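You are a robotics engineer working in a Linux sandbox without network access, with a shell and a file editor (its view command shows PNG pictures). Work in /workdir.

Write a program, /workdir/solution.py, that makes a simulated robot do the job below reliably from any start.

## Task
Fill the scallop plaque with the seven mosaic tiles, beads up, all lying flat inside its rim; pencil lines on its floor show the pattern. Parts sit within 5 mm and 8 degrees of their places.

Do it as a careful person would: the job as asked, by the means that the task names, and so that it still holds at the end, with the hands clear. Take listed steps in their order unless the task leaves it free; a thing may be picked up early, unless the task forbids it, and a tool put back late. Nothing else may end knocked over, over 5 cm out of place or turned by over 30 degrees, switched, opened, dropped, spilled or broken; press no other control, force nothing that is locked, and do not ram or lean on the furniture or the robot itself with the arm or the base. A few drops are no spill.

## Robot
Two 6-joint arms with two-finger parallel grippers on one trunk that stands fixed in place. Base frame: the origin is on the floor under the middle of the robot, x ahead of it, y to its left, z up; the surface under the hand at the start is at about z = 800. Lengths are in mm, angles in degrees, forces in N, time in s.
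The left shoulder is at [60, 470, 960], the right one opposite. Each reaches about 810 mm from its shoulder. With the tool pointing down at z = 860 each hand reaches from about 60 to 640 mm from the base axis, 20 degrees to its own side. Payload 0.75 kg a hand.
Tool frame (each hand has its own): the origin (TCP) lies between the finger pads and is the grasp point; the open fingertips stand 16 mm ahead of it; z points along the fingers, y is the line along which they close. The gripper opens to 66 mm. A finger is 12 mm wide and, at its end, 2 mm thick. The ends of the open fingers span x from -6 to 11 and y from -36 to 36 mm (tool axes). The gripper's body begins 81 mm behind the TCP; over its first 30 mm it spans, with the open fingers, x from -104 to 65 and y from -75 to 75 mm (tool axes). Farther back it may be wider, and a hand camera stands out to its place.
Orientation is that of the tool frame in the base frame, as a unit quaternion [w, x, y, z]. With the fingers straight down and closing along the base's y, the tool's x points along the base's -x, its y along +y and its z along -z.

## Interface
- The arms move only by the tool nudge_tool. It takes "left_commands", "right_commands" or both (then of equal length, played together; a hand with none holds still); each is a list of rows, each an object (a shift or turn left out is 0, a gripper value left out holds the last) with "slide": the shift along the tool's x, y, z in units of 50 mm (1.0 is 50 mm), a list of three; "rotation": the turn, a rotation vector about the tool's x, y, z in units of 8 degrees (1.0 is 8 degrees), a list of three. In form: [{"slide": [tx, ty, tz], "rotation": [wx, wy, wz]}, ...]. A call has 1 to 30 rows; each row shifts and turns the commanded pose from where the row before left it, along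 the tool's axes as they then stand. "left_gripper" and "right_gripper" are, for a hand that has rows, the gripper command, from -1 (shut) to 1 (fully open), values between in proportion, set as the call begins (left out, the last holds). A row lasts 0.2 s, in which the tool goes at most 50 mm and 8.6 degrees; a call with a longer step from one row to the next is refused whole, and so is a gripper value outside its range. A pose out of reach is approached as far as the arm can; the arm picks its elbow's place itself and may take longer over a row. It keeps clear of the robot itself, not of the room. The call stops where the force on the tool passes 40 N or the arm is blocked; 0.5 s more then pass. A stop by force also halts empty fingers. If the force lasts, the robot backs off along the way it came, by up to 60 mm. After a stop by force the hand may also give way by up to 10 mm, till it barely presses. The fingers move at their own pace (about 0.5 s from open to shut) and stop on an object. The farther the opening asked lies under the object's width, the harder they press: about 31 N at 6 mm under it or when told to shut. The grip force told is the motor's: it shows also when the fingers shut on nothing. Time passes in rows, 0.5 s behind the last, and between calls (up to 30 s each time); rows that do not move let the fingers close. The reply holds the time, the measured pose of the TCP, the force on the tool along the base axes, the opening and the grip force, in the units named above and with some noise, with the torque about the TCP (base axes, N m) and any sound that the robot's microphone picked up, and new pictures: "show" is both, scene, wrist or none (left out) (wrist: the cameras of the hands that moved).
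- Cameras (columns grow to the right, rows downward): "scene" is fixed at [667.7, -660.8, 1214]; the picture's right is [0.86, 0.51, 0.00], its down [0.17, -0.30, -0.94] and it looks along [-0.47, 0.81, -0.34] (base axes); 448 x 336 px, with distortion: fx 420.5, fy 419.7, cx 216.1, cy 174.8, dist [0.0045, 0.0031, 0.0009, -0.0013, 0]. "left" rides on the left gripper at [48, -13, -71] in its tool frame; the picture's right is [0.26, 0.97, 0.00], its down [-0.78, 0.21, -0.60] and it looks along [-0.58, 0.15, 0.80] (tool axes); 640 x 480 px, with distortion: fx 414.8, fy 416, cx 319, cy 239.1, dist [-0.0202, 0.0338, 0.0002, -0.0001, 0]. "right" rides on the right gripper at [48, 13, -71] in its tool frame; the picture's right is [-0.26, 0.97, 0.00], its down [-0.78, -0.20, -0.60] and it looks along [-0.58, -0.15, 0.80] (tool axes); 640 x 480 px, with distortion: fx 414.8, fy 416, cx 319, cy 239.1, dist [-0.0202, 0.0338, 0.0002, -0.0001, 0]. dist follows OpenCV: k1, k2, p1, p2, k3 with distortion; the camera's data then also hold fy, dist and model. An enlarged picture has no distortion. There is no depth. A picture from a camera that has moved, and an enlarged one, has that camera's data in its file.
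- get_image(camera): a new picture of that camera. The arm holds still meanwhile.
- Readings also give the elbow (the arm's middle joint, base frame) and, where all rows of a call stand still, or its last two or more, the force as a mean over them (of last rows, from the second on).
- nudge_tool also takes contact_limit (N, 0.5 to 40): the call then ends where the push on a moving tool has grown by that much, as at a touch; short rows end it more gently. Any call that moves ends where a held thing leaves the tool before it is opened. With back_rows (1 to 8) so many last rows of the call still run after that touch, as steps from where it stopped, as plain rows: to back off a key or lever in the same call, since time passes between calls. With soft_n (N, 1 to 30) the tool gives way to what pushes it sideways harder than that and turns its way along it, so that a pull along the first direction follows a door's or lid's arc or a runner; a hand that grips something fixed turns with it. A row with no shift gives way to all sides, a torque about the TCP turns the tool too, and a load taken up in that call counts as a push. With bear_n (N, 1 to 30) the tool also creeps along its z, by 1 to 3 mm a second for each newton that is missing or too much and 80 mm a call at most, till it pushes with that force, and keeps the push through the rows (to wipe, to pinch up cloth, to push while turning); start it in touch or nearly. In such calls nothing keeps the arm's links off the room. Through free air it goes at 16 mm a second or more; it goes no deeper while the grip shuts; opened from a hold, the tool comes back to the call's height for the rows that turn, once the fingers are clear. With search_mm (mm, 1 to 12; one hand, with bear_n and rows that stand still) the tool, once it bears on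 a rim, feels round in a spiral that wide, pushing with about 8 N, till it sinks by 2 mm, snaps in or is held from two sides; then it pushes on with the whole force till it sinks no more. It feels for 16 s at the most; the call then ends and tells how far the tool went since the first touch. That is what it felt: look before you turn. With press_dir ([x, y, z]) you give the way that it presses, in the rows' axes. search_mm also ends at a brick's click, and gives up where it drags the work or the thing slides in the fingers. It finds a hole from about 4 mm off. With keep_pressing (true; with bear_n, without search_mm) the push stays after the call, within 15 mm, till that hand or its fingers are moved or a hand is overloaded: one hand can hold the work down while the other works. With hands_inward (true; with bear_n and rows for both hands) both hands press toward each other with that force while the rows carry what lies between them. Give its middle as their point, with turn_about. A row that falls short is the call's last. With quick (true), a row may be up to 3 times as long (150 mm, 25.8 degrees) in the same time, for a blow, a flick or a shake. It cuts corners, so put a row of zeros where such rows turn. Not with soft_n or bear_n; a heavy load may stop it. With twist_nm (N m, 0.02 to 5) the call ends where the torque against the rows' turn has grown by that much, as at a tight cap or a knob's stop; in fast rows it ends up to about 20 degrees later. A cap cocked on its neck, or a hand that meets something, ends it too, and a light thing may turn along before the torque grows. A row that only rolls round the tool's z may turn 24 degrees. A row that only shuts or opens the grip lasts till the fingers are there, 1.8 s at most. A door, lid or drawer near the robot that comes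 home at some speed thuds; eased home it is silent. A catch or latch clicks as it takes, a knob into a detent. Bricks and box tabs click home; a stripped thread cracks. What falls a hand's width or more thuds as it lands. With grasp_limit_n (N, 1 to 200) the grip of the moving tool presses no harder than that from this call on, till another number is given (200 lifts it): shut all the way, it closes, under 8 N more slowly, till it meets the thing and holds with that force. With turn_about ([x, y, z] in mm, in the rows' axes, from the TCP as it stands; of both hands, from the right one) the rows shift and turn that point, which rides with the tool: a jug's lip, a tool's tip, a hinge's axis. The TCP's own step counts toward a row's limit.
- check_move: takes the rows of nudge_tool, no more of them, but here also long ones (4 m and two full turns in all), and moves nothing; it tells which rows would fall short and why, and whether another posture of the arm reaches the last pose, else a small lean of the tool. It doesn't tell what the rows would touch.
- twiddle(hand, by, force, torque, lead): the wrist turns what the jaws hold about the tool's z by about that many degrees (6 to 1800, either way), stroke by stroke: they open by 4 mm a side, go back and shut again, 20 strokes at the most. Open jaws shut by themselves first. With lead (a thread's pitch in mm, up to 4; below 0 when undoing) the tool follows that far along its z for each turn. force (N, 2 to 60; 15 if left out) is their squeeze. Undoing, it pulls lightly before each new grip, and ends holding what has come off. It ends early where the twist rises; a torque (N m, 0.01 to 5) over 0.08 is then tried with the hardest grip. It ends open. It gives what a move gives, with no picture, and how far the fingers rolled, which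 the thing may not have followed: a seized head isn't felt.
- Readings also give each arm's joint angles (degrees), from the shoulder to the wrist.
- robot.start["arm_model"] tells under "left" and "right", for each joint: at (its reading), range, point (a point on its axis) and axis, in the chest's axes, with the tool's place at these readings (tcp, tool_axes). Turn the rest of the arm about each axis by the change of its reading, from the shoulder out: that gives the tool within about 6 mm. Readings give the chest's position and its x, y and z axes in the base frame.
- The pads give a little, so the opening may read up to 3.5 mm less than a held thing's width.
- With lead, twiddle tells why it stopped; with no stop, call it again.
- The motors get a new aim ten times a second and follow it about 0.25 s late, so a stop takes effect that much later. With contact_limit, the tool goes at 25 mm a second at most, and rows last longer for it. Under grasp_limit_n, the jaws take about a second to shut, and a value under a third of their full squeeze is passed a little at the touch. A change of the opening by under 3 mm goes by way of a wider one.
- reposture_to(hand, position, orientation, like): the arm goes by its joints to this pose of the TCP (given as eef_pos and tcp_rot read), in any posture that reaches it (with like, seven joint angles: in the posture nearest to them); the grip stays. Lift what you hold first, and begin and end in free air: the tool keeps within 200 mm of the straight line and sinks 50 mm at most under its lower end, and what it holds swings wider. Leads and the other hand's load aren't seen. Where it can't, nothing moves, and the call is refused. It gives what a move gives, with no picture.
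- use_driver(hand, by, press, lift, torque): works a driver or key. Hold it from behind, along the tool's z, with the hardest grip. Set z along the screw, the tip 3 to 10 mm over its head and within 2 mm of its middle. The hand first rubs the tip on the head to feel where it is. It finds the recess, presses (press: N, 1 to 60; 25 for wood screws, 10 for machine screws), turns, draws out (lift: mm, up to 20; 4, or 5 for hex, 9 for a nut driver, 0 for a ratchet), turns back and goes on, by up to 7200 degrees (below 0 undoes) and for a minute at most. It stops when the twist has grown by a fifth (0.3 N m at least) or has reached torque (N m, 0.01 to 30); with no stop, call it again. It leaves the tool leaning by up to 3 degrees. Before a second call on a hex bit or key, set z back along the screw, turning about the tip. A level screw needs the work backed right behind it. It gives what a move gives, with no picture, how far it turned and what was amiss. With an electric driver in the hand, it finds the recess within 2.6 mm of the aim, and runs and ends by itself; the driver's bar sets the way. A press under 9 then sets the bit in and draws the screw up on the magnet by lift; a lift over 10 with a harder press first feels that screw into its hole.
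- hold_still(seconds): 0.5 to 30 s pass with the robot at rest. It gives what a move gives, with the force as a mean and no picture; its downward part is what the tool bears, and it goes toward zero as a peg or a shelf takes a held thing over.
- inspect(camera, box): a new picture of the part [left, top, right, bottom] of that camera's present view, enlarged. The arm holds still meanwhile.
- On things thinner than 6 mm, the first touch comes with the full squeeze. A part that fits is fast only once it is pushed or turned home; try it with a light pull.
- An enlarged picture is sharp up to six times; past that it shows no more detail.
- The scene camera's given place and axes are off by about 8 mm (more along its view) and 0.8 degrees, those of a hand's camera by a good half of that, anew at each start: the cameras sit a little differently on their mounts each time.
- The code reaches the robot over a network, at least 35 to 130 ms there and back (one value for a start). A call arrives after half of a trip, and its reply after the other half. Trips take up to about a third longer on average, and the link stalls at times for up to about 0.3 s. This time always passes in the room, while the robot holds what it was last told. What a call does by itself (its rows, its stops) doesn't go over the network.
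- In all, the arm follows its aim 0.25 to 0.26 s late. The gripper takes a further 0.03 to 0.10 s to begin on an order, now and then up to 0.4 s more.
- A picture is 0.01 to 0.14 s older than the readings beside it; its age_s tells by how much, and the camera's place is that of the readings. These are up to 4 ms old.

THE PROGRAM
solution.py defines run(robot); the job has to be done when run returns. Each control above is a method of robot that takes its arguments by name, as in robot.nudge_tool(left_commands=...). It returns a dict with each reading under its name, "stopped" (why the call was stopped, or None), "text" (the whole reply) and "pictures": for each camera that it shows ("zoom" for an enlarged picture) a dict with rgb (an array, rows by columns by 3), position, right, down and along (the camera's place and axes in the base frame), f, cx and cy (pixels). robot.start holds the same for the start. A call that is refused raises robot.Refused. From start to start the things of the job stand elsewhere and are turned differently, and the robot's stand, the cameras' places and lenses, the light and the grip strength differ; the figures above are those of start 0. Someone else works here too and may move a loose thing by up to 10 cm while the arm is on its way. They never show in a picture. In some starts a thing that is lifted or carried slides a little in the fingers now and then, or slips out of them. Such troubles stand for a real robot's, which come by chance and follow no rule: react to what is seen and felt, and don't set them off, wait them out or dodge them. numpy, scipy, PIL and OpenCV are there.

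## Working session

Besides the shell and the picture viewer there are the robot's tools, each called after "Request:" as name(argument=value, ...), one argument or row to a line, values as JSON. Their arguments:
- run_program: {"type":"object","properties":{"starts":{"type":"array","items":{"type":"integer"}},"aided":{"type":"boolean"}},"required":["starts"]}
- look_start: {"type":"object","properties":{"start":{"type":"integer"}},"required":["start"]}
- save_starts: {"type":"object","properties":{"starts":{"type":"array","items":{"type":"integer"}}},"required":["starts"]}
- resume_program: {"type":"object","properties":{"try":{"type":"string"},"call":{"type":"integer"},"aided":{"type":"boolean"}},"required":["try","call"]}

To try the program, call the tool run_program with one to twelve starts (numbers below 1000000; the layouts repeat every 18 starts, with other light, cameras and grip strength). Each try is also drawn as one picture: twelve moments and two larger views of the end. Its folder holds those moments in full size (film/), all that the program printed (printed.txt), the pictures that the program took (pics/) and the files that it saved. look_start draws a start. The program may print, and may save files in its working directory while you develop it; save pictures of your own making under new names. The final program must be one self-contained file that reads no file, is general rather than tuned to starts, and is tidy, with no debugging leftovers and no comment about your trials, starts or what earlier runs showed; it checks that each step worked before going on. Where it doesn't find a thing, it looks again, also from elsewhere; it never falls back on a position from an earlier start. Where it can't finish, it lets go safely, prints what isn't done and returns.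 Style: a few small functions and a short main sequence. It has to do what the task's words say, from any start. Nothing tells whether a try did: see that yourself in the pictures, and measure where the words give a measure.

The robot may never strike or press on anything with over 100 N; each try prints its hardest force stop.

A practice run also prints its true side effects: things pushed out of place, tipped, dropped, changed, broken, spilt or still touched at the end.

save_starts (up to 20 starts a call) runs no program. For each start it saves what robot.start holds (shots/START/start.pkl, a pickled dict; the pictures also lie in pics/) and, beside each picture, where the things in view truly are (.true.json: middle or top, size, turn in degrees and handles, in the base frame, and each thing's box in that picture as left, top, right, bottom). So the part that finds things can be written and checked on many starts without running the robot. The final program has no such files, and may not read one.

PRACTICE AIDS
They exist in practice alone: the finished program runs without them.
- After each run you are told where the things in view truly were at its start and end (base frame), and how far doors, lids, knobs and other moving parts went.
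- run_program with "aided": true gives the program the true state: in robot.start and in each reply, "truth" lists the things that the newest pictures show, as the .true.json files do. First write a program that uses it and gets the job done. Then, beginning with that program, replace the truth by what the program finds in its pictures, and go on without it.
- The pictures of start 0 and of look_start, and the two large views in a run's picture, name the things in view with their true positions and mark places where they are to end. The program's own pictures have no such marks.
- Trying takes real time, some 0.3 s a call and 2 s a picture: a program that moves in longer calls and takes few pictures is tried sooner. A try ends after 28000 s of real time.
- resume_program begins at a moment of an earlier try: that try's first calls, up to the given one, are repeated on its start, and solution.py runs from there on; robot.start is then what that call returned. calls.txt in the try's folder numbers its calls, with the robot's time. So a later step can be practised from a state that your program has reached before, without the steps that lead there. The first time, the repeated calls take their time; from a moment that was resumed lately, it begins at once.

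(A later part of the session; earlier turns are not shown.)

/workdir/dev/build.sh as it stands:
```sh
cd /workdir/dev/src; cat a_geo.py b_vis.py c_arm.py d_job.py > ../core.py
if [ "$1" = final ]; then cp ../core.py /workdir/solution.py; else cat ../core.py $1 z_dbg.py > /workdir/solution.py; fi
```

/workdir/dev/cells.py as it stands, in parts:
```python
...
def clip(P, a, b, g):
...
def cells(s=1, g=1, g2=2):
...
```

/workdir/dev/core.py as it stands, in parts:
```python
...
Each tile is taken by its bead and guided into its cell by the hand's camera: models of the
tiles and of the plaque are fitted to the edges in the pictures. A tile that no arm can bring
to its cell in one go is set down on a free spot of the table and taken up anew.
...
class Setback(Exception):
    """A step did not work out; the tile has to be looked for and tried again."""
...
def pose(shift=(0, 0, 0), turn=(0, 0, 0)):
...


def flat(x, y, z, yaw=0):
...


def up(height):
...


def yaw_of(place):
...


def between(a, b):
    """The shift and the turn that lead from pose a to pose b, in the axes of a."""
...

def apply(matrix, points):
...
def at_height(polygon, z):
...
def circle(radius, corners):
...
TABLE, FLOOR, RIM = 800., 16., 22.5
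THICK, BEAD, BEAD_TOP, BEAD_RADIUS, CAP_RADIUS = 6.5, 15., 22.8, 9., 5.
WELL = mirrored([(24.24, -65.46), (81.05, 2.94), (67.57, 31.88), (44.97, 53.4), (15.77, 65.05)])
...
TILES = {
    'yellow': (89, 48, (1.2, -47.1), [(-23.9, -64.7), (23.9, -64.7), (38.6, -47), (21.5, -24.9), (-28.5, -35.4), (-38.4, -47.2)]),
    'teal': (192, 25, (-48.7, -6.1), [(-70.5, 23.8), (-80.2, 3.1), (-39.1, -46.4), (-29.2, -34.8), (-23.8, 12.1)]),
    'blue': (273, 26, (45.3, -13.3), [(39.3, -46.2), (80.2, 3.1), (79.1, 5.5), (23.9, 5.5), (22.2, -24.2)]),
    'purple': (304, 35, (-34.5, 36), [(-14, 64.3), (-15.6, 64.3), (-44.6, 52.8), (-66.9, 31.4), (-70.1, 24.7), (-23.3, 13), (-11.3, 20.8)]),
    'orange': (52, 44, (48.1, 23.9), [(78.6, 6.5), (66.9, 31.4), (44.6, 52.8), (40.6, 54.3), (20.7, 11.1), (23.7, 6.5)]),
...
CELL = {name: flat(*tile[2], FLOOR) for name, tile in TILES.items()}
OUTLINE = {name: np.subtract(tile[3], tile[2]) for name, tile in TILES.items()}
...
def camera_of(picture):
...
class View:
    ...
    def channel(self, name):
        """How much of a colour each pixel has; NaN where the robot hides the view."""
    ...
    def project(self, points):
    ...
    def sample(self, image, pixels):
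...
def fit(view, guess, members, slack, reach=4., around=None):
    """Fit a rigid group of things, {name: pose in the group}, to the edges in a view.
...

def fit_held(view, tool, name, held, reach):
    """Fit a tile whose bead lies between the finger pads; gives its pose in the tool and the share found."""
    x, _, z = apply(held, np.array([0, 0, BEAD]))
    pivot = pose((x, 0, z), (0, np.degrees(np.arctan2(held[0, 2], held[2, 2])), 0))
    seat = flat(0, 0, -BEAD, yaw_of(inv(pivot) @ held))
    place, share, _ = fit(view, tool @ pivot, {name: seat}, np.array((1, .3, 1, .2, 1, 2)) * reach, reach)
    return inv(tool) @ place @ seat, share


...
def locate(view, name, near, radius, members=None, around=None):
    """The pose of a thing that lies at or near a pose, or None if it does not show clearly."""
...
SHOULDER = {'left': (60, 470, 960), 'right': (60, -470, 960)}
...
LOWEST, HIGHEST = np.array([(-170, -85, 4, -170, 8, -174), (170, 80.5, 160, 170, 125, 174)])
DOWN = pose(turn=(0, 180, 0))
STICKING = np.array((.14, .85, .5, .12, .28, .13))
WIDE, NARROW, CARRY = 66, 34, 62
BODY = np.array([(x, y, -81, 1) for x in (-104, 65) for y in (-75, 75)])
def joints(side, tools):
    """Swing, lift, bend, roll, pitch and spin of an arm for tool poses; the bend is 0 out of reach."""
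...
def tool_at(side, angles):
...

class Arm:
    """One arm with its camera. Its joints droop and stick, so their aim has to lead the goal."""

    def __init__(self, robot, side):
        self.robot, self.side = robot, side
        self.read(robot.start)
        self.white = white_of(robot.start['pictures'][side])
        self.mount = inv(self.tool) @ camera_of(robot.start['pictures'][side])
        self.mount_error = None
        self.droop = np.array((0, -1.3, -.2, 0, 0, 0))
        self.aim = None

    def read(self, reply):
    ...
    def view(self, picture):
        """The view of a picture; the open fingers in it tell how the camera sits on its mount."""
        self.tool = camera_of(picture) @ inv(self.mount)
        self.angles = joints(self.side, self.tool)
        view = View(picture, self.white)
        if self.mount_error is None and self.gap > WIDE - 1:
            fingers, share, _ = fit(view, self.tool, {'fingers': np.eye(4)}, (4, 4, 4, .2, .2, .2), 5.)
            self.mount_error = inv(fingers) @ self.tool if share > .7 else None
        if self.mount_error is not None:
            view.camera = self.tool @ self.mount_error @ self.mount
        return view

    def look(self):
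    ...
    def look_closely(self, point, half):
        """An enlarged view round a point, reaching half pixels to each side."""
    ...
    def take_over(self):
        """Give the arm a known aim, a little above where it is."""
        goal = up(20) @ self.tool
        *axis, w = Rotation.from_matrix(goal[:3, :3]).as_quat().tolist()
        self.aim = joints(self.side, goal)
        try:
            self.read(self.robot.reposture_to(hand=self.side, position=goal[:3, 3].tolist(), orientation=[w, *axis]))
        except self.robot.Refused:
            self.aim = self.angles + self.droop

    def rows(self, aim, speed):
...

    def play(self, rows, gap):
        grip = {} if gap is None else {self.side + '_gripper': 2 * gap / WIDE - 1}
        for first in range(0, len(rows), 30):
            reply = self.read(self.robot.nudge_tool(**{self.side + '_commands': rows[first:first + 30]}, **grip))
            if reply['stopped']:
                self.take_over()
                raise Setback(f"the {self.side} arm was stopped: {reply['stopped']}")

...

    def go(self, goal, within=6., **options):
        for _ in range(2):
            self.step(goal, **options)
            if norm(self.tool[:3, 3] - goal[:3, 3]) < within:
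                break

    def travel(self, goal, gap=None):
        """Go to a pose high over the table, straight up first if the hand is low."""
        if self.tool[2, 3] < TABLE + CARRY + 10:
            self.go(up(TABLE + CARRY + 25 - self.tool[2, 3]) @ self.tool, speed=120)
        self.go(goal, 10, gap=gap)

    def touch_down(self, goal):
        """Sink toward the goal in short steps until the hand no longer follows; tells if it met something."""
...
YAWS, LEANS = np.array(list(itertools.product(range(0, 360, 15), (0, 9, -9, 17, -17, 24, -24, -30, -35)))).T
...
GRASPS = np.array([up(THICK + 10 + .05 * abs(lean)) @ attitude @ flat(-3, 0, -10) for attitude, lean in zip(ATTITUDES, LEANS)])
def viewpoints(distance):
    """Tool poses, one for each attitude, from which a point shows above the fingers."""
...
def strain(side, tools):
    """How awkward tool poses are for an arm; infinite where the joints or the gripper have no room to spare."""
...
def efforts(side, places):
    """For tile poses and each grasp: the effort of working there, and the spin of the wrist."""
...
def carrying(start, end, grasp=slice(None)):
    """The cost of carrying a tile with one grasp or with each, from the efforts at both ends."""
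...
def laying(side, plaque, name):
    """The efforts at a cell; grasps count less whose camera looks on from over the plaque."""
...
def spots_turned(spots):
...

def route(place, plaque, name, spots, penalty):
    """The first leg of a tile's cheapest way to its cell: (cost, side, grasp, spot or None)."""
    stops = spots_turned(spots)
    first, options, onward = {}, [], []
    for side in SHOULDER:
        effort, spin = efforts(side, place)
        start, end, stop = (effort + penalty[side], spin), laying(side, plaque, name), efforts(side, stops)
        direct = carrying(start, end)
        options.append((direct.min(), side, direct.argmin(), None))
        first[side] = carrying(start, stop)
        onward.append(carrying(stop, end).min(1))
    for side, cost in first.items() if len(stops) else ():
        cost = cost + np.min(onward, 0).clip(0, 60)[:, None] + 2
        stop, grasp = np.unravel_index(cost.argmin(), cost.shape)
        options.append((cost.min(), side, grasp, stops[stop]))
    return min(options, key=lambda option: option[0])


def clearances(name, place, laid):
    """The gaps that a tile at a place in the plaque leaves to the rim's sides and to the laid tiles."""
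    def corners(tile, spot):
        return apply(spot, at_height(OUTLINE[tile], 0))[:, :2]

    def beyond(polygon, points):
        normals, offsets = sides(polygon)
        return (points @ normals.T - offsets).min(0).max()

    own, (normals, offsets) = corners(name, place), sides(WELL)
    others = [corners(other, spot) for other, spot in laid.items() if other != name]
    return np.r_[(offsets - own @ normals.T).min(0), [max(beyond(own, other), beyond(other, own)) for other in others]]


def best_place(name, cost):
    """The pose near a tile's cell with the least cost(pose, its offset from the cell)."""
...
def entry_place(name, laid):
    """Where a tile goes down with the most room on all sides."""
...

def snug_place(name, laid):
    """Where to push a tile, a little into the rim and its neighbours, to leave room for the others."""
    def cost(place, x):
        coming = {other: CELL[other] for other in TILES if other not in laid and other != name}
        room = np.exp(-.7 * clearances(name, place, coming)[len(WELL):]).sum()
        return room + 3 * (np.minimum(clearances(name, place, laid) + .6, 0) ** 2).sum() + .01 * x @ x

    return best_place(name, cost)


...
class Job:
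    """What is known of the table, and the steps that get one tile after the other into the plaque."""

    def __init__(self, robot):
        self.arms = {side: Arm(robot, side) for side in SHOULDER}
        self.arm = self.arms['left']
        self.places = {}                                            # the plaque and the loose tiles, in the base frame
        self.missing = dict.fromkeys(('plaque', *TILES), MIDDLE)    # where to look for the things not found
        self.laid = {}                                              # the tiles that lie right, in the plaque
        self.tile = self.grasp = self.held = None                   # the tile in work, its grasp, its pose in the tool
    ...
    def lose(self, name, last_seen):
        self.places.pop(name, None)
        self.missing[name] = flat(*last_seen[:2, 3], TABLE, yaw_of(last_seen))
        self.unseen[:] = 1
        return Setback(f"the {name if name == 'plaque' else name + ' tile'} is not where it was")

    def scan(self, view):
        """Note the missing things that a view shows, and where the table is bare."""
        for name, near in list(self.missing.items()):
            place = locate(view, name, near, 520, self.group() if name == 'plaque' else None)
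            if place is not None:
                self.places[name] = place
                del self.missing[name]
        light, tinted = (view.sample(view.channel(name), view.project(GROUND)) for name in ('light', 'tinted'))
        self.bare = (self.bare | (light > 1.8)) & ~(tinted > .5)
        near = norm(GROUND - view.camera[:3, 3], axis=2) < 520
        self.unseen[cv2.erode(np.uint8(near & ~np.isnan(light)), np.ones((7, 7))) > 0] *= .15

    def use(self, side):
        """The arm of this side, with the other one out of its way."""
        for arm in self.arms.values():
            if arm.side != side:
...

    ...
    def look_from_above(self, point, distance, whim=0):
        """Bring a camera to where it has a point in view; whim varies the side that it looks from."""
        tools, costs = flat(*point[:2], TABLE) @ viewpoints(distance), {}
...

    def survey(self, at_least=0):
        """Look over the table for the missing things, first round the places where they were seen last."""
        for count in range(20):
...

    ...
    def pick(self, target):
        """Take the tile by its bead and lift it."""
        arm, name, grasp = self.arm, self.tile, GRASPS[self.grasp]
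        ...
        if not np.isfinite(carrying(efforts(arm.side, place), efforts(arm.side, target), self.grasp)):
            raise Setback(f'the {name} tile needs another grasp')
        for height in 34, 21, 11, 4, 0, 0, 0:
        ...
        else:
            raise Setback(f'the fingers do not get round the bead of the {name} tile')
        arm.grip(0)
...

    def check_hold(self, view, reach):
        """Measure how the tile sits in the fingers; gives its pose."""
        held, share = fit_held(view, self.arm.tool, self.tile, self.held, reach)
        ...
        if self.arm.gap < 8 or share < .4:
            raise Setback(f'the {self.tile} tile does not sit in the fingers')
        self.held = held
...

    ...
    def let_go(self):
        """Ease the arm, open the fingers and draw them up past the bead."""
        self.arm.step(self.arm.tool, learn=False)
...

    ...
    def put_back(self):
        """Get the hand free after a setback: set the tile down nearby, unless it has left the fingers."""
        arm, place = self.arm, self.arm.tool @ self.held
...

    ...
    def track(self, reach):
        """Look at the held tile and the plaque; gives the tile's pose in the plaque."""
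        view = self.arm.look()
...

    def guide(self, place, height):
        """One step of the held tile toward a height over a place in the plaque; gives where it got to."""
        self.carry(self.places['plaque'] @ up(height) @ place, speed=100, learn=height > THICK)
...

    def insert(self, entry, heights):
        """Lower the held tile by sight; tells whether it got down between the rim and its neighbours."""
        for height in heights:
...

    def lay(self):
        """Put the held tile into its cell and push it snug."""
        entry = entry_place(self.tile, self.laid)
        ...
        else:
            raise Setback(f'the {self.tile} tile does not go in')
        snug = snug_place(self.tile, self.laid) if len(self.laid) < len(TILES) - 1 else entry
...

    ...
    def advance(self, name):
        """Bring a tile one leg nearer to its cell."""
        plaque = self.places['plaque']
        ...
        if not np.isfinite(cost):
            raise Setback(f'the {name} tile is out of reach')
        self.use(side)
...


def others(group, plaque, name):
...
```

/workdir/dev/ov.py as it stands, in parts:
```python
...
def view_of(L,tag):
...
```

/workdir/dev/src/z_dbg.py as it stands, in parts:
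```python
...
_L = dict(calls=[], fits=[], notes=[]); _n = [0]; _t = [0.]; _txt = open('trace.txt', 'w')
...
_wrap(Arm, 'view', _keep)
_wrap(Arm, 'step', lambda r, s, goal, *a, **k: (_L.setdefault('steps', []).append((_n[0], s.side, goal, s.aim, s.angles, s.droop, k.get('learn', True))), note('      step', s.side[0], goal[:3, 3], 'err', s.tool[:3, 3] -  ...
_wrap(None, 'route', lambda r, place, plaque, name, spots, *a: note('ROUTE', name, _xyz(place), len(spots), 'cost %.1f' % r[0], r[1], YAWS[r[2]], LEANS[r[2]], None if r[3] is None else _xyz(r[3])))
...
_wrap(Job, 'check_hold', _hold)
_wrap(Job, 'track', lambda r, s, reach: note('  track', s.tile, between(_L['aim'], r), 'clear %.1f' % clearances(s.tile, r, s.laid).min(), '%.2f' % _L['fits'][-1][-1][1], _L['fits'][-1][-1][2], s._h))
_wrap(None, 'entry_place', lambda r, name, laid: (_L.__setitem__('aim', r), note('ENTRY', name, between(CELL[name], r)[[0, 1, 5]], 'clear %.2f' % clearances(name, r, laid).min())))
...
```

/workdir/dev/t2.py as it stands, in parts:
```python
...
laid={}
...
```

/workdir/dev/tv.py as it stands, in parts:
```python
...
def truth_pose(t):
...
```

View /workdir/dev/v.png

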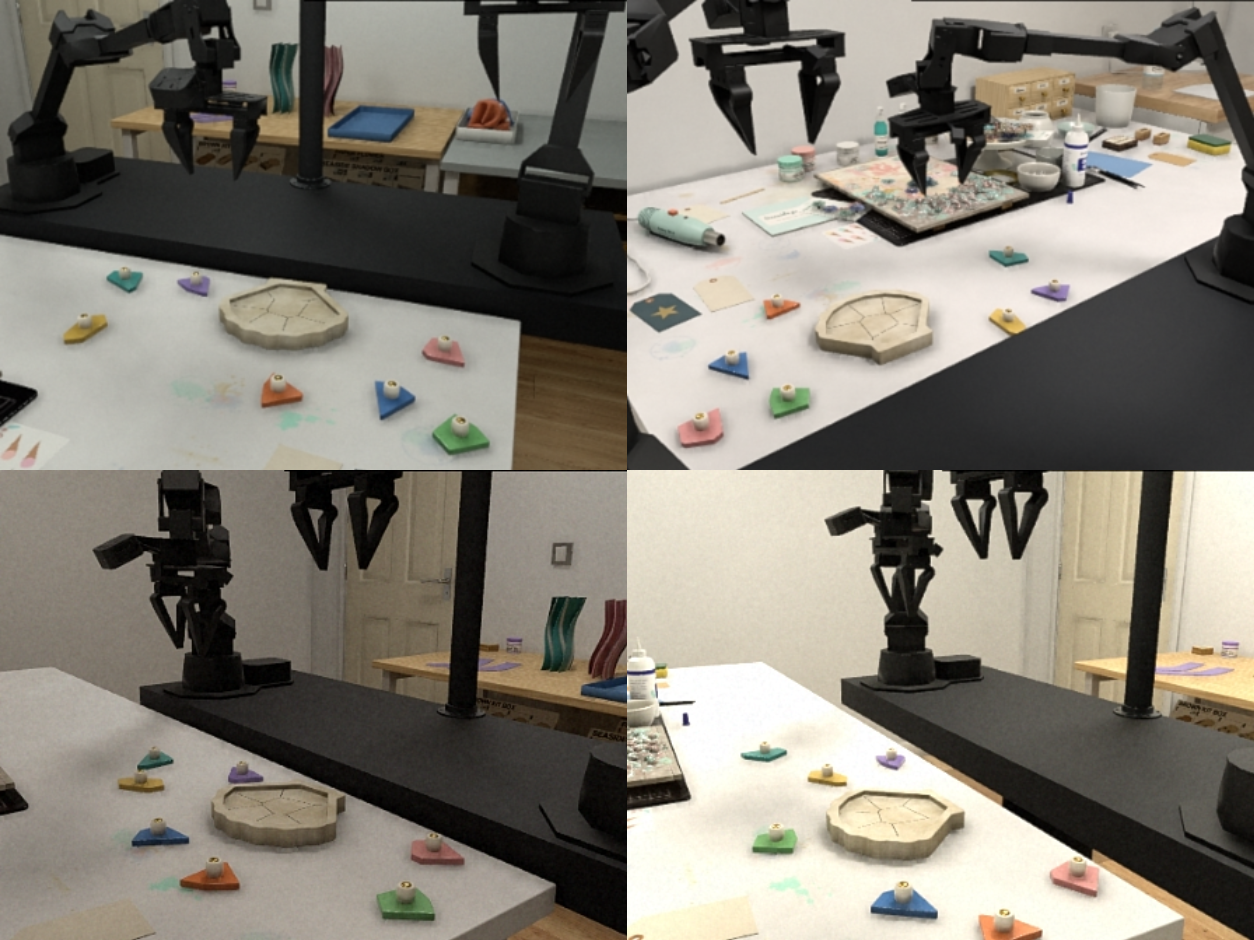

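```bash
cd /workdir/dev/src; python3 - <<'E'
import re
s=open('b_vis.py').read()
s=s.replace('''def fit_held(view, tool, name, held, reach):''','''def fit_held(view, tool, name, held, reach, around):''')
s=s.replace('''np.array((1, .3, 1, .2, 1, 2)) * reach, reach)''','''np.array((1, .3, 1, .2, 1, 2)) * reach, reach, around)''')
open('b_vis.py','w').write(s)

s=open('c_arm.py').read()
s=s.replace('''STICKING = np.array((.14, .85, .5, .12, .28, .13))
''','')
s=s.replace('''class Arm:
''','''def yielding(angles):
    """The lead that each joint's aim needs to bear the arm's weight, and the further lead that gets it moving."""
    load = np.sin(np.radians(angles[1])) + .6 * np.sin(np.radians(angles[1] + angles[2]))
    return np.array((0, -1.24 * load, -.3, 0, 0, 0)), np.array((.16, .52 + .5 * abs(load), .37, .15, .15, .1))


class Arm:
''')
s=s.replace('''        self.droop = np.array((0, -1.3, -.2, 0, 0, 0))
        self.aim = None
''','''        self.aim, self.bias, self.shut = None, np.zeros(6), False
''')
s=s.replace('''        self.tool = camera_of(picture) @ inv(self.mount)
        self.angles = joints(self.side, self.tool)
''','''        self.tool = camera_of(picture) @ inv(self.mount)
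''')
s=s.replace('''            self.aim = self.angles + self.droop
''','''            self.aim = self.angles + yielding(self.angles)[0]
''')
a=s.index('    def play(self'); b=s.index('    def go(self')
s=s[:a]+'''    def give_up(self, why):
        self.take_over()
        return Setback(f'the {self.side} arm {why}')

    def play(self, rows, gap):
        grip = {} if gap is None else {self.side + '_gripper': 2 * gap / WIDE - 1}
        for first in range(0, len(rows), 30):
            try:
                reply = self.read(self.robot.nudge_tool(**{self.side + '_commands': rows[first:first + 30]}, **grip))
            except self.robot.Refused as refusal:
                raise self.give_up(f'refused a move: {refusal}')
            if reply['stopped']:
                raise self.give_up(f"was stopped: {reply['stopped']}")

    def grip(self, gap):
        self.shut = gap == 0
        self.play([{}] * 4, gap)

    def step(self, goal, gap=None, speed=200., learn=True):
        """One move to a goal. In free air, what is left of the way tells how the joints' aim is biased."""
        start, end = self.angles, joints(self.side, goal).clip(LOWEST, HIGHEST)
        if norm(between(goal, tool_at(self.side, end))) > 15:
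            raise Setback(f'the {self.side} arm does not reach there')
        rows = []
        for angles, pace in (start, 240), (end, speed):
            sag, sticking = yielding(angles)
            aim = angles + sag + self.bias + sticking * np.clip((end - start) / .12, -1, 1)
            rows += self.rows(aim.clip(LOWEST, HIGHEST), pace)
        self.play(rows + [{}] * 2, gap)
        if abs(self.angles - end).max() > 8:
            raise self.give_up('did not follow')
        if learn:
            lead, moved = self.aim - self.angles - sag, self.angles - start
            sliding = np.clip((abs(moved) - .18) / .15, 0, 1)
            stuck = self.bias.clip(lead - sticking, lead + sticking)
            self.bias += .2 * (sliding * (lead - sticking * np.sign(moved)) + (1 - sliding) * stuck - self.bias)

'''+s[b:]
s=s.replace('''    def travel(self, goal, gap=None):
        """Go to a pose high over the table, straight up first if the hand is low."""''','''    def travel(self, goal):
        """Go to a pose high over the table, straight up first if the hand is low; an empty hand opens wide."""''')
s=s.replace('''        self.go(goal, 10, gap=gap)''','''        self.go(goal, 10, gap=None if self.shut else WIDE)''')
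a=s.index('def snug_place')
s=s[:a]+'''def room_left(name, place, laid):
    """The gaps between a tile and the cells that are still empty."""
    return clearances(name, place, {other: CELL[other] for other in TILES if other not in laid})[len(WELL):]


def snug_place(name, laid):
    """Where to push a tile, a little into the rim and its neighbours, to leave room for the others."""
    def cost(place, x):
        pressed = np.minimum(clearances(name, place, laid) + .6, 0)
        return np.exp(-.7 * room_left(name, place, laid)).sum() + 3 * pressed @ pressed + .01 * x @ x

    return best_place(name, cost)

'''
open('c_arm.py','w').write(s)
E
cat > d_job.py <<'E'

# ---------------------------------------------------------------- the job

GROUND = np.stack(np.meshgrid(np.arange(150, 660, 10.), np.arange(-380, 600, 10.), [TABLE]), -1)[:, :, 0]
MIDDLE = flat(410, 90, TABLE)
TRIES = 10


def around_point(place, radius):
    return norm(GROUND[..., :2] - place[:2, 3], axis=2) < radius


def blockers(plaque, group, but=None, margin=.7):
    """The plaque and the tiles in it as things that may hide another."""
    return {name: (plaque @ place, margin) for name, place in group.items() if name != but}


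def lies_right(name, place):
    """Whether a tile at this pose in the plaque lies flat in its cell."""
    error = between(CELL[name], place)
    return norm(error[:2]) < 4 and abs(error[5]) < 6 and norm(error[3:5]) < 3 and error[2] < 3


class Job:
    """What is known of the table, and the steps that get one tile after the other into the plaque."""

    def __init__(self, robot):
        self.arms = {side: Arm(robot, side) for side in SHOULDER}
        self.arm = self.arms['left']
        self.places = {}                                            # the plaque and the loose tiles, in the base frame
        self.missing = dict.fromkeys(('plaque', *TILES), MIDDLE)    # where to look for the things not found
        self.laid = {}                                              # the tiles that lie right, in the plaque
        self.touched = False                                        # whether they have to be inspected anew
        self.tile = self.grasp = self.held = None                   # the tile in work, its grasp, its pose in the tool
        self.tries = dict.fromkeys(self.missing, 0)
        self.penalty = {name: {side: np.zeros(len(GRASPS)) for side in SHOULDER} for name in TILES}
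        self.unseen = np.ones(GROUND.shape[:2])
        self.bare = np.zeros(GROUND.shape[:2], bool)
        self.table = np.zeros(GROUND.shape[:2], bool)               # where things have lain
        self.random = np.random.default_rng(0)
        for side, arm in self.arms.items():
            self.scan(arm.view(robot.start['pictures'][side]))
        for arm in self.arms.values():
            arm.take_over()

    # finding things

    def group(self):
        return {'plaque': np.eye(4), **self.laid}

    def lose(self, name, last_seen):
        self.places.pop(name, None)
        self.missing[name] = flat(*last_seen[:2, 3], TABLE, yaw_of(last_seen))
        self.unseen[:] = 1
        return Setback(f"the {name if name == 'plaque' else name + ' tile'} is not where it was")

    def scan(self, view):
        """Note the missing things that a view shows, and where the table is bare."""
        for name, near in list(self.missing.items()):
            place = locate(view, name, near, 520, self.group() if name == 'plaque' else None)
            if place is not None:
                self.places[name] = place
                self.table |= around_point(place, 70 if name == 'plaque' else 25)
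                del self.missing[name]
        light, tinted = (view.sample(view.channel(name), view.project(GROUND)) for name in ('light', 'tinted'))
        self.bare = (self.bare | (light > 1.8)) & ~(tinted > .5)
        near = norm(GROUND - view.camera[:3, 3], axis=2) < 520
        self.unseen[cv2.erode(np.uint8(near & ~np.isnan(light)), np.ones((7, 7))) > 0] *= .15

    def use(self, side):
        """The arm of this side, with the other one out of its way."""
        for arm in self.arms.values():
            if arm.side != side:
                self.park(arm)
        self.arm = self.arms[side]
        return self.arm

    def park(self, arm):
        rest = flat(330, SHOULDER[arm.side][1], 1040) @ DOWN
        if norm(between(rest, arm.tool)[:3]) > 80:
            arm.travel(rest)

    def look_from_above(self, point, distance, whim=0):
        """Bring a camera to where it has a point in view; whim varies the side that it looks from."""
        tools, costs = flat(*point[:2], TABLE) @ viewpoints(distance), {}
        for arm in [self.arm] if self.arm.shut else self.arms.values():
            turning = abs(joints(arm.side, tools)[:, 5] - arm.angles[5]) / 150
            costs[arm.side] = strain(arm.side, tools) + abs(LEANS - 17) / 15 + turning + 1.5 * (arm is not self.arm)
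            costs[arm.side] -= whim * np.cos(np.radians(YAWS) - self.random.uniform(0, 2 * np.pi))
        side = min(costs, key=lambda side: costs[side].min())
        if np.isfinite(costs[side].min()):
            self.use(side).travel(tools[costs[side].argmin()])
        return self.arm

    def survey(self, at_least=0):
        """Look over the table for the missing things, first round the places where they were seen last."""
        for count in range(16):
            if count >= at_least and not self.missing:
                break
            centres = [near[:3, 3] for near in self.missing.values()] or [MIDDLE[:3, 3]]
            spread = np.min([norm((GROUND - centre) * (1, .6, 1), axis=2) for centre in centres], 0)
            worth = cv2.blur(self.unseen / (1 + (spread / 170) ** 4), (15, 15), borderType=cv2.BORDER_CONSTANT)
            point = GROUND.reshape(-1, 3)[worth.argmax()]
            self.unseen[norm(GROUND - point, axis=2) < 80] *= .3
            self.scan(self.look_from_above(point, 340 if count < 8 else 270, count // 4).look())
        for name in self.missing:
            self.tries[name] += 4

    def free_spots(self, name):
        """Spots with room for a tile, between the places where things have lain."""
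        disc = cv2.getStructuringElement(cv2.MORPH_ELLIPSE, (11, 11)).astype(np.float32)
        free = cv2.filter2D(np.float32(self.bare), -1, disc / disc.sum(), borderType=cv2.BORDER_CONSTANT) > .95
        hull = cv2.convexHull(cv2.findNonZero(np.uint8(self.table)))
        free &= cv2.fillConvexPoly(np.zeros(free.shape), hull, 1) > 0
        for other, place in self.places.items():
            free &= ~around_point(place, 0 if other == name else 155 if other == 'plaque' else 100)
        return GROUND[::2, ::2][free[::2, ::2]][:, :2]

    # handling a tile

    def pick(self, target):
        """Take the tile by its bead and lift it."""
        arm, name, grasp = self.arm, self.tile, GRASPS[self.grasp]
        beside = inv(self.places[name]) @ self.places['plaque']
        arm.travel(self.places[name] @ viewpoints(190)[self.grasp])
        place = locate(arm.look(), name, self.places[name], 130, around=blockers(self.places['plaque'], self.group()))
        if place is None:
            raise self.lose(name, self.places[name])
        self.places[name] = place
        if not np.isfinite(carrying(efforts(arm.side, place), efforts(arm.side, target), self.grasp)):
            raise Setback(f'the {name} tile needs another grasp')
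        for height in 34, 21, 11, 4, 0, 0, 0:
            arm.step(up(height) @ place @ grasp, WIDE if height > 30 else NARROW, 120)
            reach, around = 4. if height > 30 else 2.5, blockers(place @ beside, self.group())
            place, share, _ = fit(arm.look(), place, {name: np.eye(4)}, (8, 8, 6, 2, 2, 5), reach, around)
            if share < .45:
                raise self.lose(name, self.places[name])
            self.places[name] = place
            if height == 0 and (abs(between(place @ grasp, arm.tool)) < (2.5, 3, 2.6, 2, 3, 4)).all():
                break
        else:
            raise Setback(f'the fingers do not get round the bead of the {name} tile')
        self.held = inv(arm.tool) @ place
        self.bare |= around_point(place, 70)
        arm.grip(0)
        arm.go(up(CARRY) @ arm.tool, 10, speed=120)
        self.check_hold(arm.look(), 3.)

    def check_hold(self, view, reach, around=None):
        """Measure how the tile sits in the fingers; gives its pose."""
        held, share = fit_held(view, self.arm.tool, self.tile, self.held, reach, around)
        for sunk, tilt in itertools.product((0, 5), (0, -10, 10)) if share < .55 else ():
            slid = fit_held(view, self.arm.tool, self.tile, pose((0, 0, sunk), (0, tilt, 0)) @ self.held, 3., around)
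            if slid[1] > share + .05:
                held, share = slid
        if self.arm.gap < 8 or share < .35:
            raise Setback(f'the {self.tile} tile does not sit in the fingers')
        self.held = held
        return self.arm.tool @ held

    def let_go(self):
        """Ease the arm, open the fingers and draw them up past the bead."""
        self.arm.step(self.arm.tool, learn=False)
        self.places[self.tile] = self.arm.tool @ self.held
        self.held = None
        self.arm.grip(NARROW)
        self.arm.step(up(35) @ self.arm.tool, speed=100)

    def set_down(self, spot):
        """Put the held tile on a spot, which it has to meet at the table's height."""
        arm = self.arm
        self.bare &= ~around_point(spot, 30)
        arm.travel(up(CARRY) @ spot @ inv(self.held))
        self.check_hold(arm.look(), 2.)
        for height in 42, 33, 26:
            arm.step(up(height) @ spot @ inv(self.held))
        if not arm.touch_down(up(-25) @ spot @ inv(self.held)) or (arm.tool @ self.held)[2, 3] > spot[2, 3] + 14:
            raise Setback(f'there is no free table under the {self.tile} tile')
        self.let_go()

    def put_back(self):
        """Get the hand free after a setback: set the tile down nearby, unless it has left the fingers."""
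        arm, place = self.arm, self.arm.tool @ self.held
        if arm.gap < 8:
            self.held, self.touched = None, True
            arm.grip(NARROW)
            raise self.lose(self.tile, place)
        stops = np.r_[spots_turned(self.free_spots(self.tile)), [self.places[self.tile]]]
        cost = carrying((0, arm.angles[5]), efforts(arm.side, stops), self.grasp)
        cost[-1] = 50
        self.set_down(stops[np.argmin(cost + norm(stops[:, :3, 3] - place[:3, 3], axis=1) / 200)])

    # laying a tile

    def track(self, reach):
        """Look at the held tile and the plaque; gives the tile's pose in the plaque."""
        view, plaque = self.arm.look(), self.places['plaque']
        tile = self.check_hold(view, 1.5, blockers(plaque, self.group()))
        slack, around = np.array((1, 1, 1, .3, .3, .4)) * reach, {self.tile: (tile, 1.5)}
        shifts = itertools.product((0, -reach, reach), repeat=2) if reach > 5 else [(0, 0)]
        fits = [fit(view, plaque @ flat(x, y, 0), self.group(), slack, min(reach, 5), around) for x, y in shifts]
        found, share, _ = max(fits, key=lambda found: found[1] * found[2] ** .5)
        if share < .5:
            raise self.lose('plaque', plaque)
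        self.places['plaque'] = found
        return inv(found) @ tile

    def guide(self, place, height):
        """One step of the held tile toward a height over a place in the plaque; gives where it got to."""
        self.arm.step(self.places['plaque'] @ up(height) @ place @ inv(self.held), speed=100, learn=height > THICK)
        return self.track(2 if height < 25 else 4)

    def insert(self, entry):
        """Lower the held tile by sight; tells whether it got down between the rim and its neighbours."""
        for height in 17, 12.5, 9, 5, 2, .5:
            place = self.guide(entry, height)
            if apply(place, at_height(OUTLINE[self.tile], 0))[:, 2].max() < FLOOR + 4:
                return True
            if height == 9 and clearances(self.tile, place, self.laid).min() < -.3:
                break
        self.guide(flat(*place[:2, 3], FLOOR, yaw_of(place)), 22)
        return False

    def lay(self):
        """Put the held tile into its cell and push it snug."""
        entry = entry_place(self.tile, self.laid)
        self.arm.travel(up(CARRY - 10) @ self.places['plaque'] @ entry @ inv(self.held))
        self.touched = True
        self.track(14)
        for height in 40, 30, 23:
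            self.guide(entry, height)
        if not any(self.insert(entry @ flat(*self.random.normal(0, .5, 2) * (attempt > 2), 0)) for attempt in range(8)):
            raise Setback(f'the {self.tile} tile does not go in')
        snug = snug_place(self.tile, self.laid) if len(self.laid) < len(TILES) - 1 else entry
        for height in 1.2, 0, 0, 0:
            place = self.guide(snug, height)
            if height == 0 and (room_left(self.tile, place, self.laid) > .8).all():
                break
        self.let_go()

    def inspect(self):
        """Look at the plaque from above and keep as laid only the tiles that lie flat in their cells."""
        plaque = self.places['plaque']
        loose = {name: inv(plaque) @ self.places[name] for name in TILES if name in self.places}
        group = self.group() | {name: place for name, place in loose.items() if norm(between(CELL[name], place)[:2]) < 12}
        right, wrong, seen = {}, {}, False
        for whim in 0, 2, 4:
            view = self.look_from_above(plaque[:3, 3], 300, whim).look_closely(plaque[:3, 3], 190)
            found = locate(view, 'plaque', plaque, 130, group)
            if found is None:
                continue
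            plaque, seen = found, True
            for name in group.keys() - right.keys() - {'plaque'}:
                alone, around = {name: np.eye(4)}, blockers(plaque, group, name, -.3)
                place, share, _ = fit(view, plaque @ group[name], alone, (3, 3, 2, 5, 5, 4), 2., around)
                place = inv(plaque) @ place
                if share > .45 and lies_right(name, place):
                    level = plaque @ flat(*place[:2, 3], FLOOR, yaw_of(place))
                    right[name] = inv(plaque) @ fit(view, level, alone, (3, 3, .01, .01, .01, 4), 1., around)[0]
                elif share > .6:
                    wrong[name] = place
            if len(right) == len(group) - 1:
                break
        if not seen:
            raise self.lose('plaque', plaque)
        self.places['plaque'], self.laid, self.touched = plaque, right, False
        for name in group.keys() - {'plaque'}:
            if name in right:
                self.places.pop(name, None)
            elif name in wrong:
                self.places[name] = plaque @ wrong[name]
            else:
                self.lose(name, plaque @ group[name])

    def crowder(self, name):
        """The laid tile that has to lie better before there is room for this one, if there is such a tile."""
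        gaps = {other: clearances(name, CELL[name], {other: place})[-1]
                for other, place in self.laid.items() if self.tries[other] < 4}
        worst = min(gaps, key=gaps.get, default=None)
        if worst and gaps[worst] < .5 and clearances(name, entry_place(name, self.laid), self.laid).min() < .45:
            return worst

    def advance(self, name):
        """Bring a tile one leg nearer to its cell."""
        plaque = self.places['plaque']
        if name in self.laid:
            self.places[name], self.touched = plaque @ self.laid.pop(name), True
        self.tries[name] += 1
        cost, side, grasp, spot = route(self.places[name], plaque, name, self.free_spots(name), self.penalty[name])
        if not np.isfinite(cost):
            raise Setback(f'the {name} tile is out of reach')
        self.use(side)
        self.tile, self.grasp = name, grasp
        self.penalty[name][side] += 3 * np.cos(np.radians(YAWS - YAWS[grasp])).clip(0) ** 4
        self.pick(plaque @ CELL[name] if spot is None else spot)
        if spot is None:
            self.lay()
        else:
            self.set_down(spot)
            self.penalty[name][side][:] = 0

    def proceed(self):
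        """Take the step that is due; tells whether there was one."""
        todo = [name for name in TILES if name not in self.laid and self.tries[name] < TRIES]
        name = min(todo, key=lambda name: self.tries[name] // 4, default=None)
        if 'plaque' in self.missing and self.tries['plaque'] < TRIES:
            self.survey()
        elif self.held is not None:
            self.put_back()
        elif 'plaque' in self.missing or not (name or self.touched):
            return False
        elif self.touched:
            self.inspect()
        elif name in self.missing:
            self.survey()
        else:
            self.advance(self.crowder(name) or name)
        return True


def attempt(step, *arguments):
    """What a step gives, or True if it met a setback."""
    try:
        return step(*arguments)
    except Setback as setback:
        print(setback)
        return True


def run(robot):
    job = Job(robot)
    attempt(job.survey, 4)
    for _ in range(150):
        if not attempt(job.proceed):
            break
    for arm in job.arms.values():
        attempt(job.park, arm)
    left = [name for name in TILES if name not in job.laid]
    print(f"Not done: these tiles are not in their cells: {', '.join(left)}." if left else 'All seven tiles are laid.')

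E
python3 - <<'E'
s=open('z_dbg.py').read()
s=s.replace("s.droop, k.get","s.bias.copy(), k.get").replace("'droop', s.droop.round(1).tolist()","'bias', s.bias.round(2).tolist()")
s=s.replace("""'%.2f' % _L['fits'][-1][-1][1], _L['fits'][-1][-1][2], s._h""","""'%.2f' % max(f[-1][1] for f in _L['fits'][-(9 if reach > 5 else 1):]), _L['fits'][-1][-1][2], s._h""")
open('z_dbg.py','w').write(s)
E
cd ..; sh build.sh; python3 -m py_compile ../solution.py && wc ../solution.py core.py; sed -n 1,200p t2.py | head -5
```

```text
  970  6307 49945 ../solution.py
  911  5803 45734 core.py
 1881 12110 95679 total
from tv import *
exec(open('/workdir/dev/core.py').read())
for n in range(18):
    T={}
    for c in ('left','right','scene'):
```

```bash
cd /workdir/dev/src; python3 - <<'E'
s=open('d_job.py').read()
s=s.replace("""        self.check_hold(arm.look(), 2.)
        for height in 42""","""        attempt(self.check_hold, arm.look(), 2.)
        for height in 42""")
s=s.replace("(attempt > 2), 0)) for attempt in range(8))","(count > 2), 0)) for count in range(8))")
a=s.index('def attempt('); b=s.index('def run(')
att=s[a:b]; s=s[:a]+s[b:]
s=s.replace('def around_point(',att+'def around_point(',1)
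open('d_job.py','w').write(s)
s=open('c_arm.py').read()
a=s.index('def route('); b=s.index('def clearances(')
s=s[:a]+'''def route(place, plaque, name, spots, penalty):
    """The first leg of a tile's cheapest way to its cell: (cost, side, grasp, spot or None)."""
    starts, ends, options = {}, {}, []
    for side in SHOULDER:
        effort, spin = efforts(side, place)
        starts[side], ends[side] = (effort + penalty[side], spin), laying(side, plaque, name)
        cost = carrying(starts[side], ends[side])
        options.append((cost.min(), side, cost.argmin(), None))
    if len(spots) and min(option[0] for option in options) > 6:
        stops = spots_turned(spots[::len(spots) // 80 + 1])
        at_stops = {side: efforts(side, stops) for side in SHOULDER}
        onward = np.min([carrying(at_stops[side], ends[side]).min(1) for side in SHOULDER], 0)
        for side in SHOULDER:
            cost = carrying(starts[side], at_stops[side]) + onward.clip(0, 60)[:, None] + 2
            stop, grasp = np.unravel_index(cost.argmin(), cost.shape)
            options.append((cost.min(), side, grasp, stops[stop]))
    return min(options, key=lambda option: option[0])


'''+s[b:]
open('c_arm.py','w').write(s)
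E
cd ..; sh build.sh; cat > t2.py <<'E'
from tv import *
exec(open('/workdir/dev/core.py').read())
R=int(sys.argv[1]); tot=0
for n in map(int,sys.argv[2:]):
    T={}
    for c in ('left','right','scene'):
        T.update(truth_pose(t) for t in json.load(open(f'../shots/{n}/pics/000_{c}.true.json'))['things'])
    T.pop(None,None)
    j=Job.__new__(Job); j.places=T; j.bare=np.ones(GROUND.shape[:2],bool); j.table=np.any([around_point(p,R+50*(k=='plaque')) for k,p in T.items()],0)
    out=[]; t0=time.time()
    for name in TILES:
        spots=j.free_spots(name)
        pl=T[name]; s=name[0]+':'
        for leg in range(3):
            c,side,g,spot=route(pl,T['plaque'],name,spots,{'left':0,'right':0}); s+=f'{side[0]}{LEANS[g]}'+(f'({c:.0f})' if leg==0 else '')
            if spot is None: break
            pl=spot; s+='@%d,%d'%tuple(spot[:2,3])
        T.pop(name); out.append(s)
    print(n,T['plaque'][:2,3],*out,'%.1f'%(time.time()-t0))
E
(python3 t2.py 10 3 6 10 11 12 15 > /tmp/a; ) & python3 t2.py 25 3 6 10 11 12 15; wait; cat /tmp/a
```

```text
3 [473.  83.] y:r0(12)@410,-60l-17 t:r0(12)@410,-60l-17 b:l-30(15) p:r0(14)@430,-80l24 o:l0(11)@550,360l-17 g:l17(7) p:l-9(4) 10.3
6 [483.  41.] y:r0(14)@390,-100l24 t:r0(14)@390,-100l-24 b:l0(8) p:r-30(15) o:l-17(6) g:l0(13)@570,300l-24 p:l-17(7) 9.7
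10 [417. 123.] y:r17(15)@470,-40l24 t:r-9(14)@470,-40l24 b:l-24(16)@590,120l-17 p:r0(9)@390,-40l-9 o:l0(2) g:l0(4) p:l0(3) 8.1
11 [536. 203.] y:l24(12)@410,80l0 t:r-17(10)@410,40l-9 b:l0(3) p:l-24(10) o:l9(5) g:l0(6) p:l0(3) 5.8
12 [431.  74.] y:r0(12)@430,-220r24 t:r0(13)@430,-200r24 b:l-9(10)@570,180l-9 p:r0(11)@350,-80l17 o:l-9(3) g:l0(3) p:l0(3) 7.6
15 [434. 171.] y:r-9(8)@350,-40l-9 t:r0(9)@350,-40l-9 b:l0(4) p:l0(5) o:l0(2) g:l0(3) p:l0(3) 1.3
3 [473.  83.] y:r0(15)@430,-80l24 t:r0(14)@430,-80l24 b:l-30(15) p:r0(14)@430,-80l24 o:l24(28)@430,-80r0@430,-80l-24 g:l17(7) p:l-9(4) 14.1
6 [483.  41.] y:r0(15)@410,-100l24 t:r0(16)@410,-100l-24 b:l0(8) p:r-30(15) o:l-17(6) g:l0(13)@550,280l-24 p:l-17(7) 5.9
10 [417. 123.] y:r17(15)@470,-40l24 t:r-9(14)@470,-40l24 b:l-24(16)@590,120l-17 p:r0(9)@390,-40l-9 o:l0(2) g:l0(4) p:l0(3) 5.0
11 [536. 203.] y:l24(12)@430,80l0 t:r24(12)@430,60l-9 b:l0(3) p:l-24(10) o:l9(5) g:l0(6) p:l0(3) 3.4
12 [431.  74.] y:r0(12)@450,-220r24 t:r0(13)@450,-200r24 b:l-9(9)@550,180l-9 p:r0(10)@350,-60l17 o:l-9(3) g:l0(3) p:l0(3) 6.6
15 [434. 171.] y:r-9(18)@450,-80l-30 t:r0(11)@370,-60l17 b:l0(4) p:l0(5) o:l0(2) g:l0(3) p:l0(3) 1.0
```

```bash
cd /workdir/dev/src; python3 - <<'E'
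s=open('d_job.py').read()
s=s.replace("""        self.bare = (self.bare | (light > 1.8)) & ~(tinted > .5)
""","""        steep = around_point(view.camera, view.camera[2, 3] - TABLE) & ~np.isnan(light)
        self.bare[steep] = ((light > 1.8) & (tinted < .5))[steep]
""")
s=s.replace("""        if not np.isfinite(cost):
            raise Setback""","""        if not np.isfinite(cost):
            self.survey(4)
            raise Setback""")
open('d_job.py','w').write(s)
E
cd ..; sh build.sh; cat > tb2.py <<'E'
from ov import *
exec(open('/workdir/dev/core.py').read().split('# ---------------------------------------------------------------- the arms')[1])
ims=[]
for run,upto in (('013_start3',11),('013_start0',12),('013_start7',19),('013_start9',22)):
    L=load(run); j=Job.__new__(Job); j.places={}; j.laid={}; j.missing=dict.fromkeys(('plaque', *TILES), MIDDLE); j.unseen=np.ones(GROUND.shape[:2]); j.bare=np.zeros(GROUND.shape[:2],bool); j.table=j.bare.copy()
    for t in L['views']:
        if t[0]<=upto: j.scan(view_of(L,t))
    im=cv2.resize(np.uint8(np.dstack([j.bare*200]*3)),None,fx=6,fy=6,interpolation=0)
    px=lambda p:(int((p[0]-150)*.6+3),int((p[1]+380)*.6+3))
    for k,p in j.places.items(): cv2.circle(im,px(p[:2,3]),55 if k=='plaque' else 18,(0,0,255),1)
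    for p in j.free_spots('yellow'): cv2.circle(im,px(p),3,(0,160,0),-1)
    ims.append(cv2.copyMakeBorder(im[::-1],2,2,2,2,0,value=(255,0,0))); print(run,list(j.missing))
cv2.imwrite('v.png',np.hstack(ims))
E
python3 tb2.py
```

```text
013_start3 []
013_start0 []
013_start7 []
013_start9 []
```

View /workdir/dev/v.png

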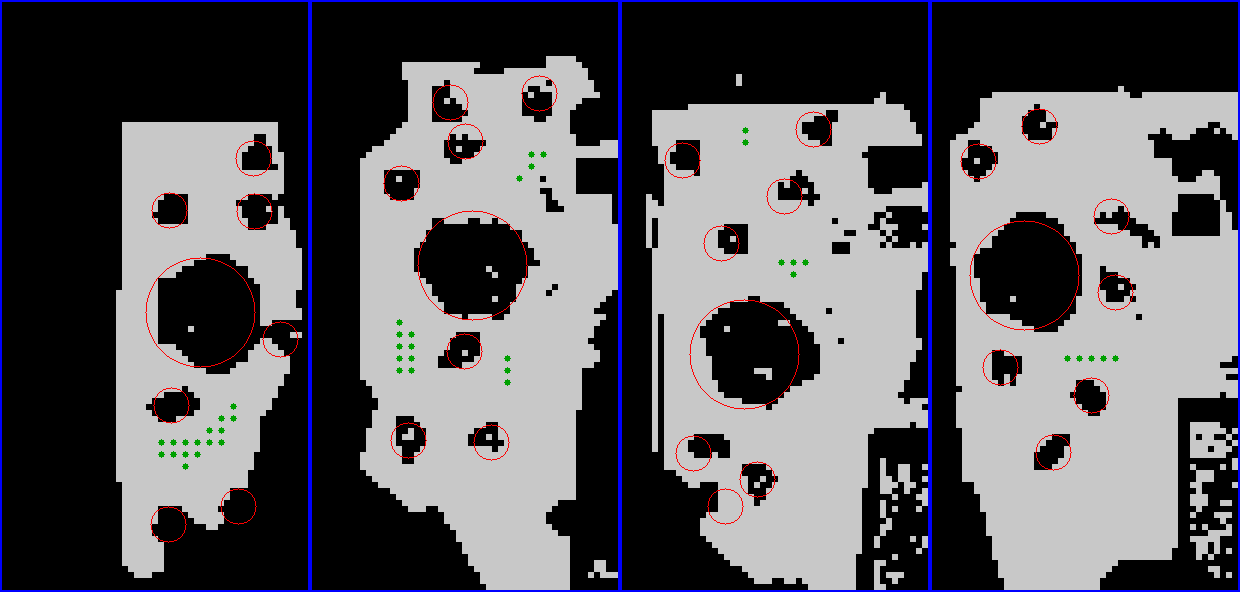

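```bash
cd /workdir/dev/src; python3 - <<'E'
s=open('d_job.py').read()
s=s.replace("""        self.bare |= around_point(place, 70)
""","")
s=s.replace("""        self.tries[name] += 1
""","""        self.tries[name] += 1
        self.bare |= around_point(self.places[name], 60)
""")
s=s.replace("70 if name == 'plaque' else 25","90 if name == 'plaque' else 45")
open('d_job.py','w').write(s)
E
cd ..; sh build.sh
```

```text
(no output)
```

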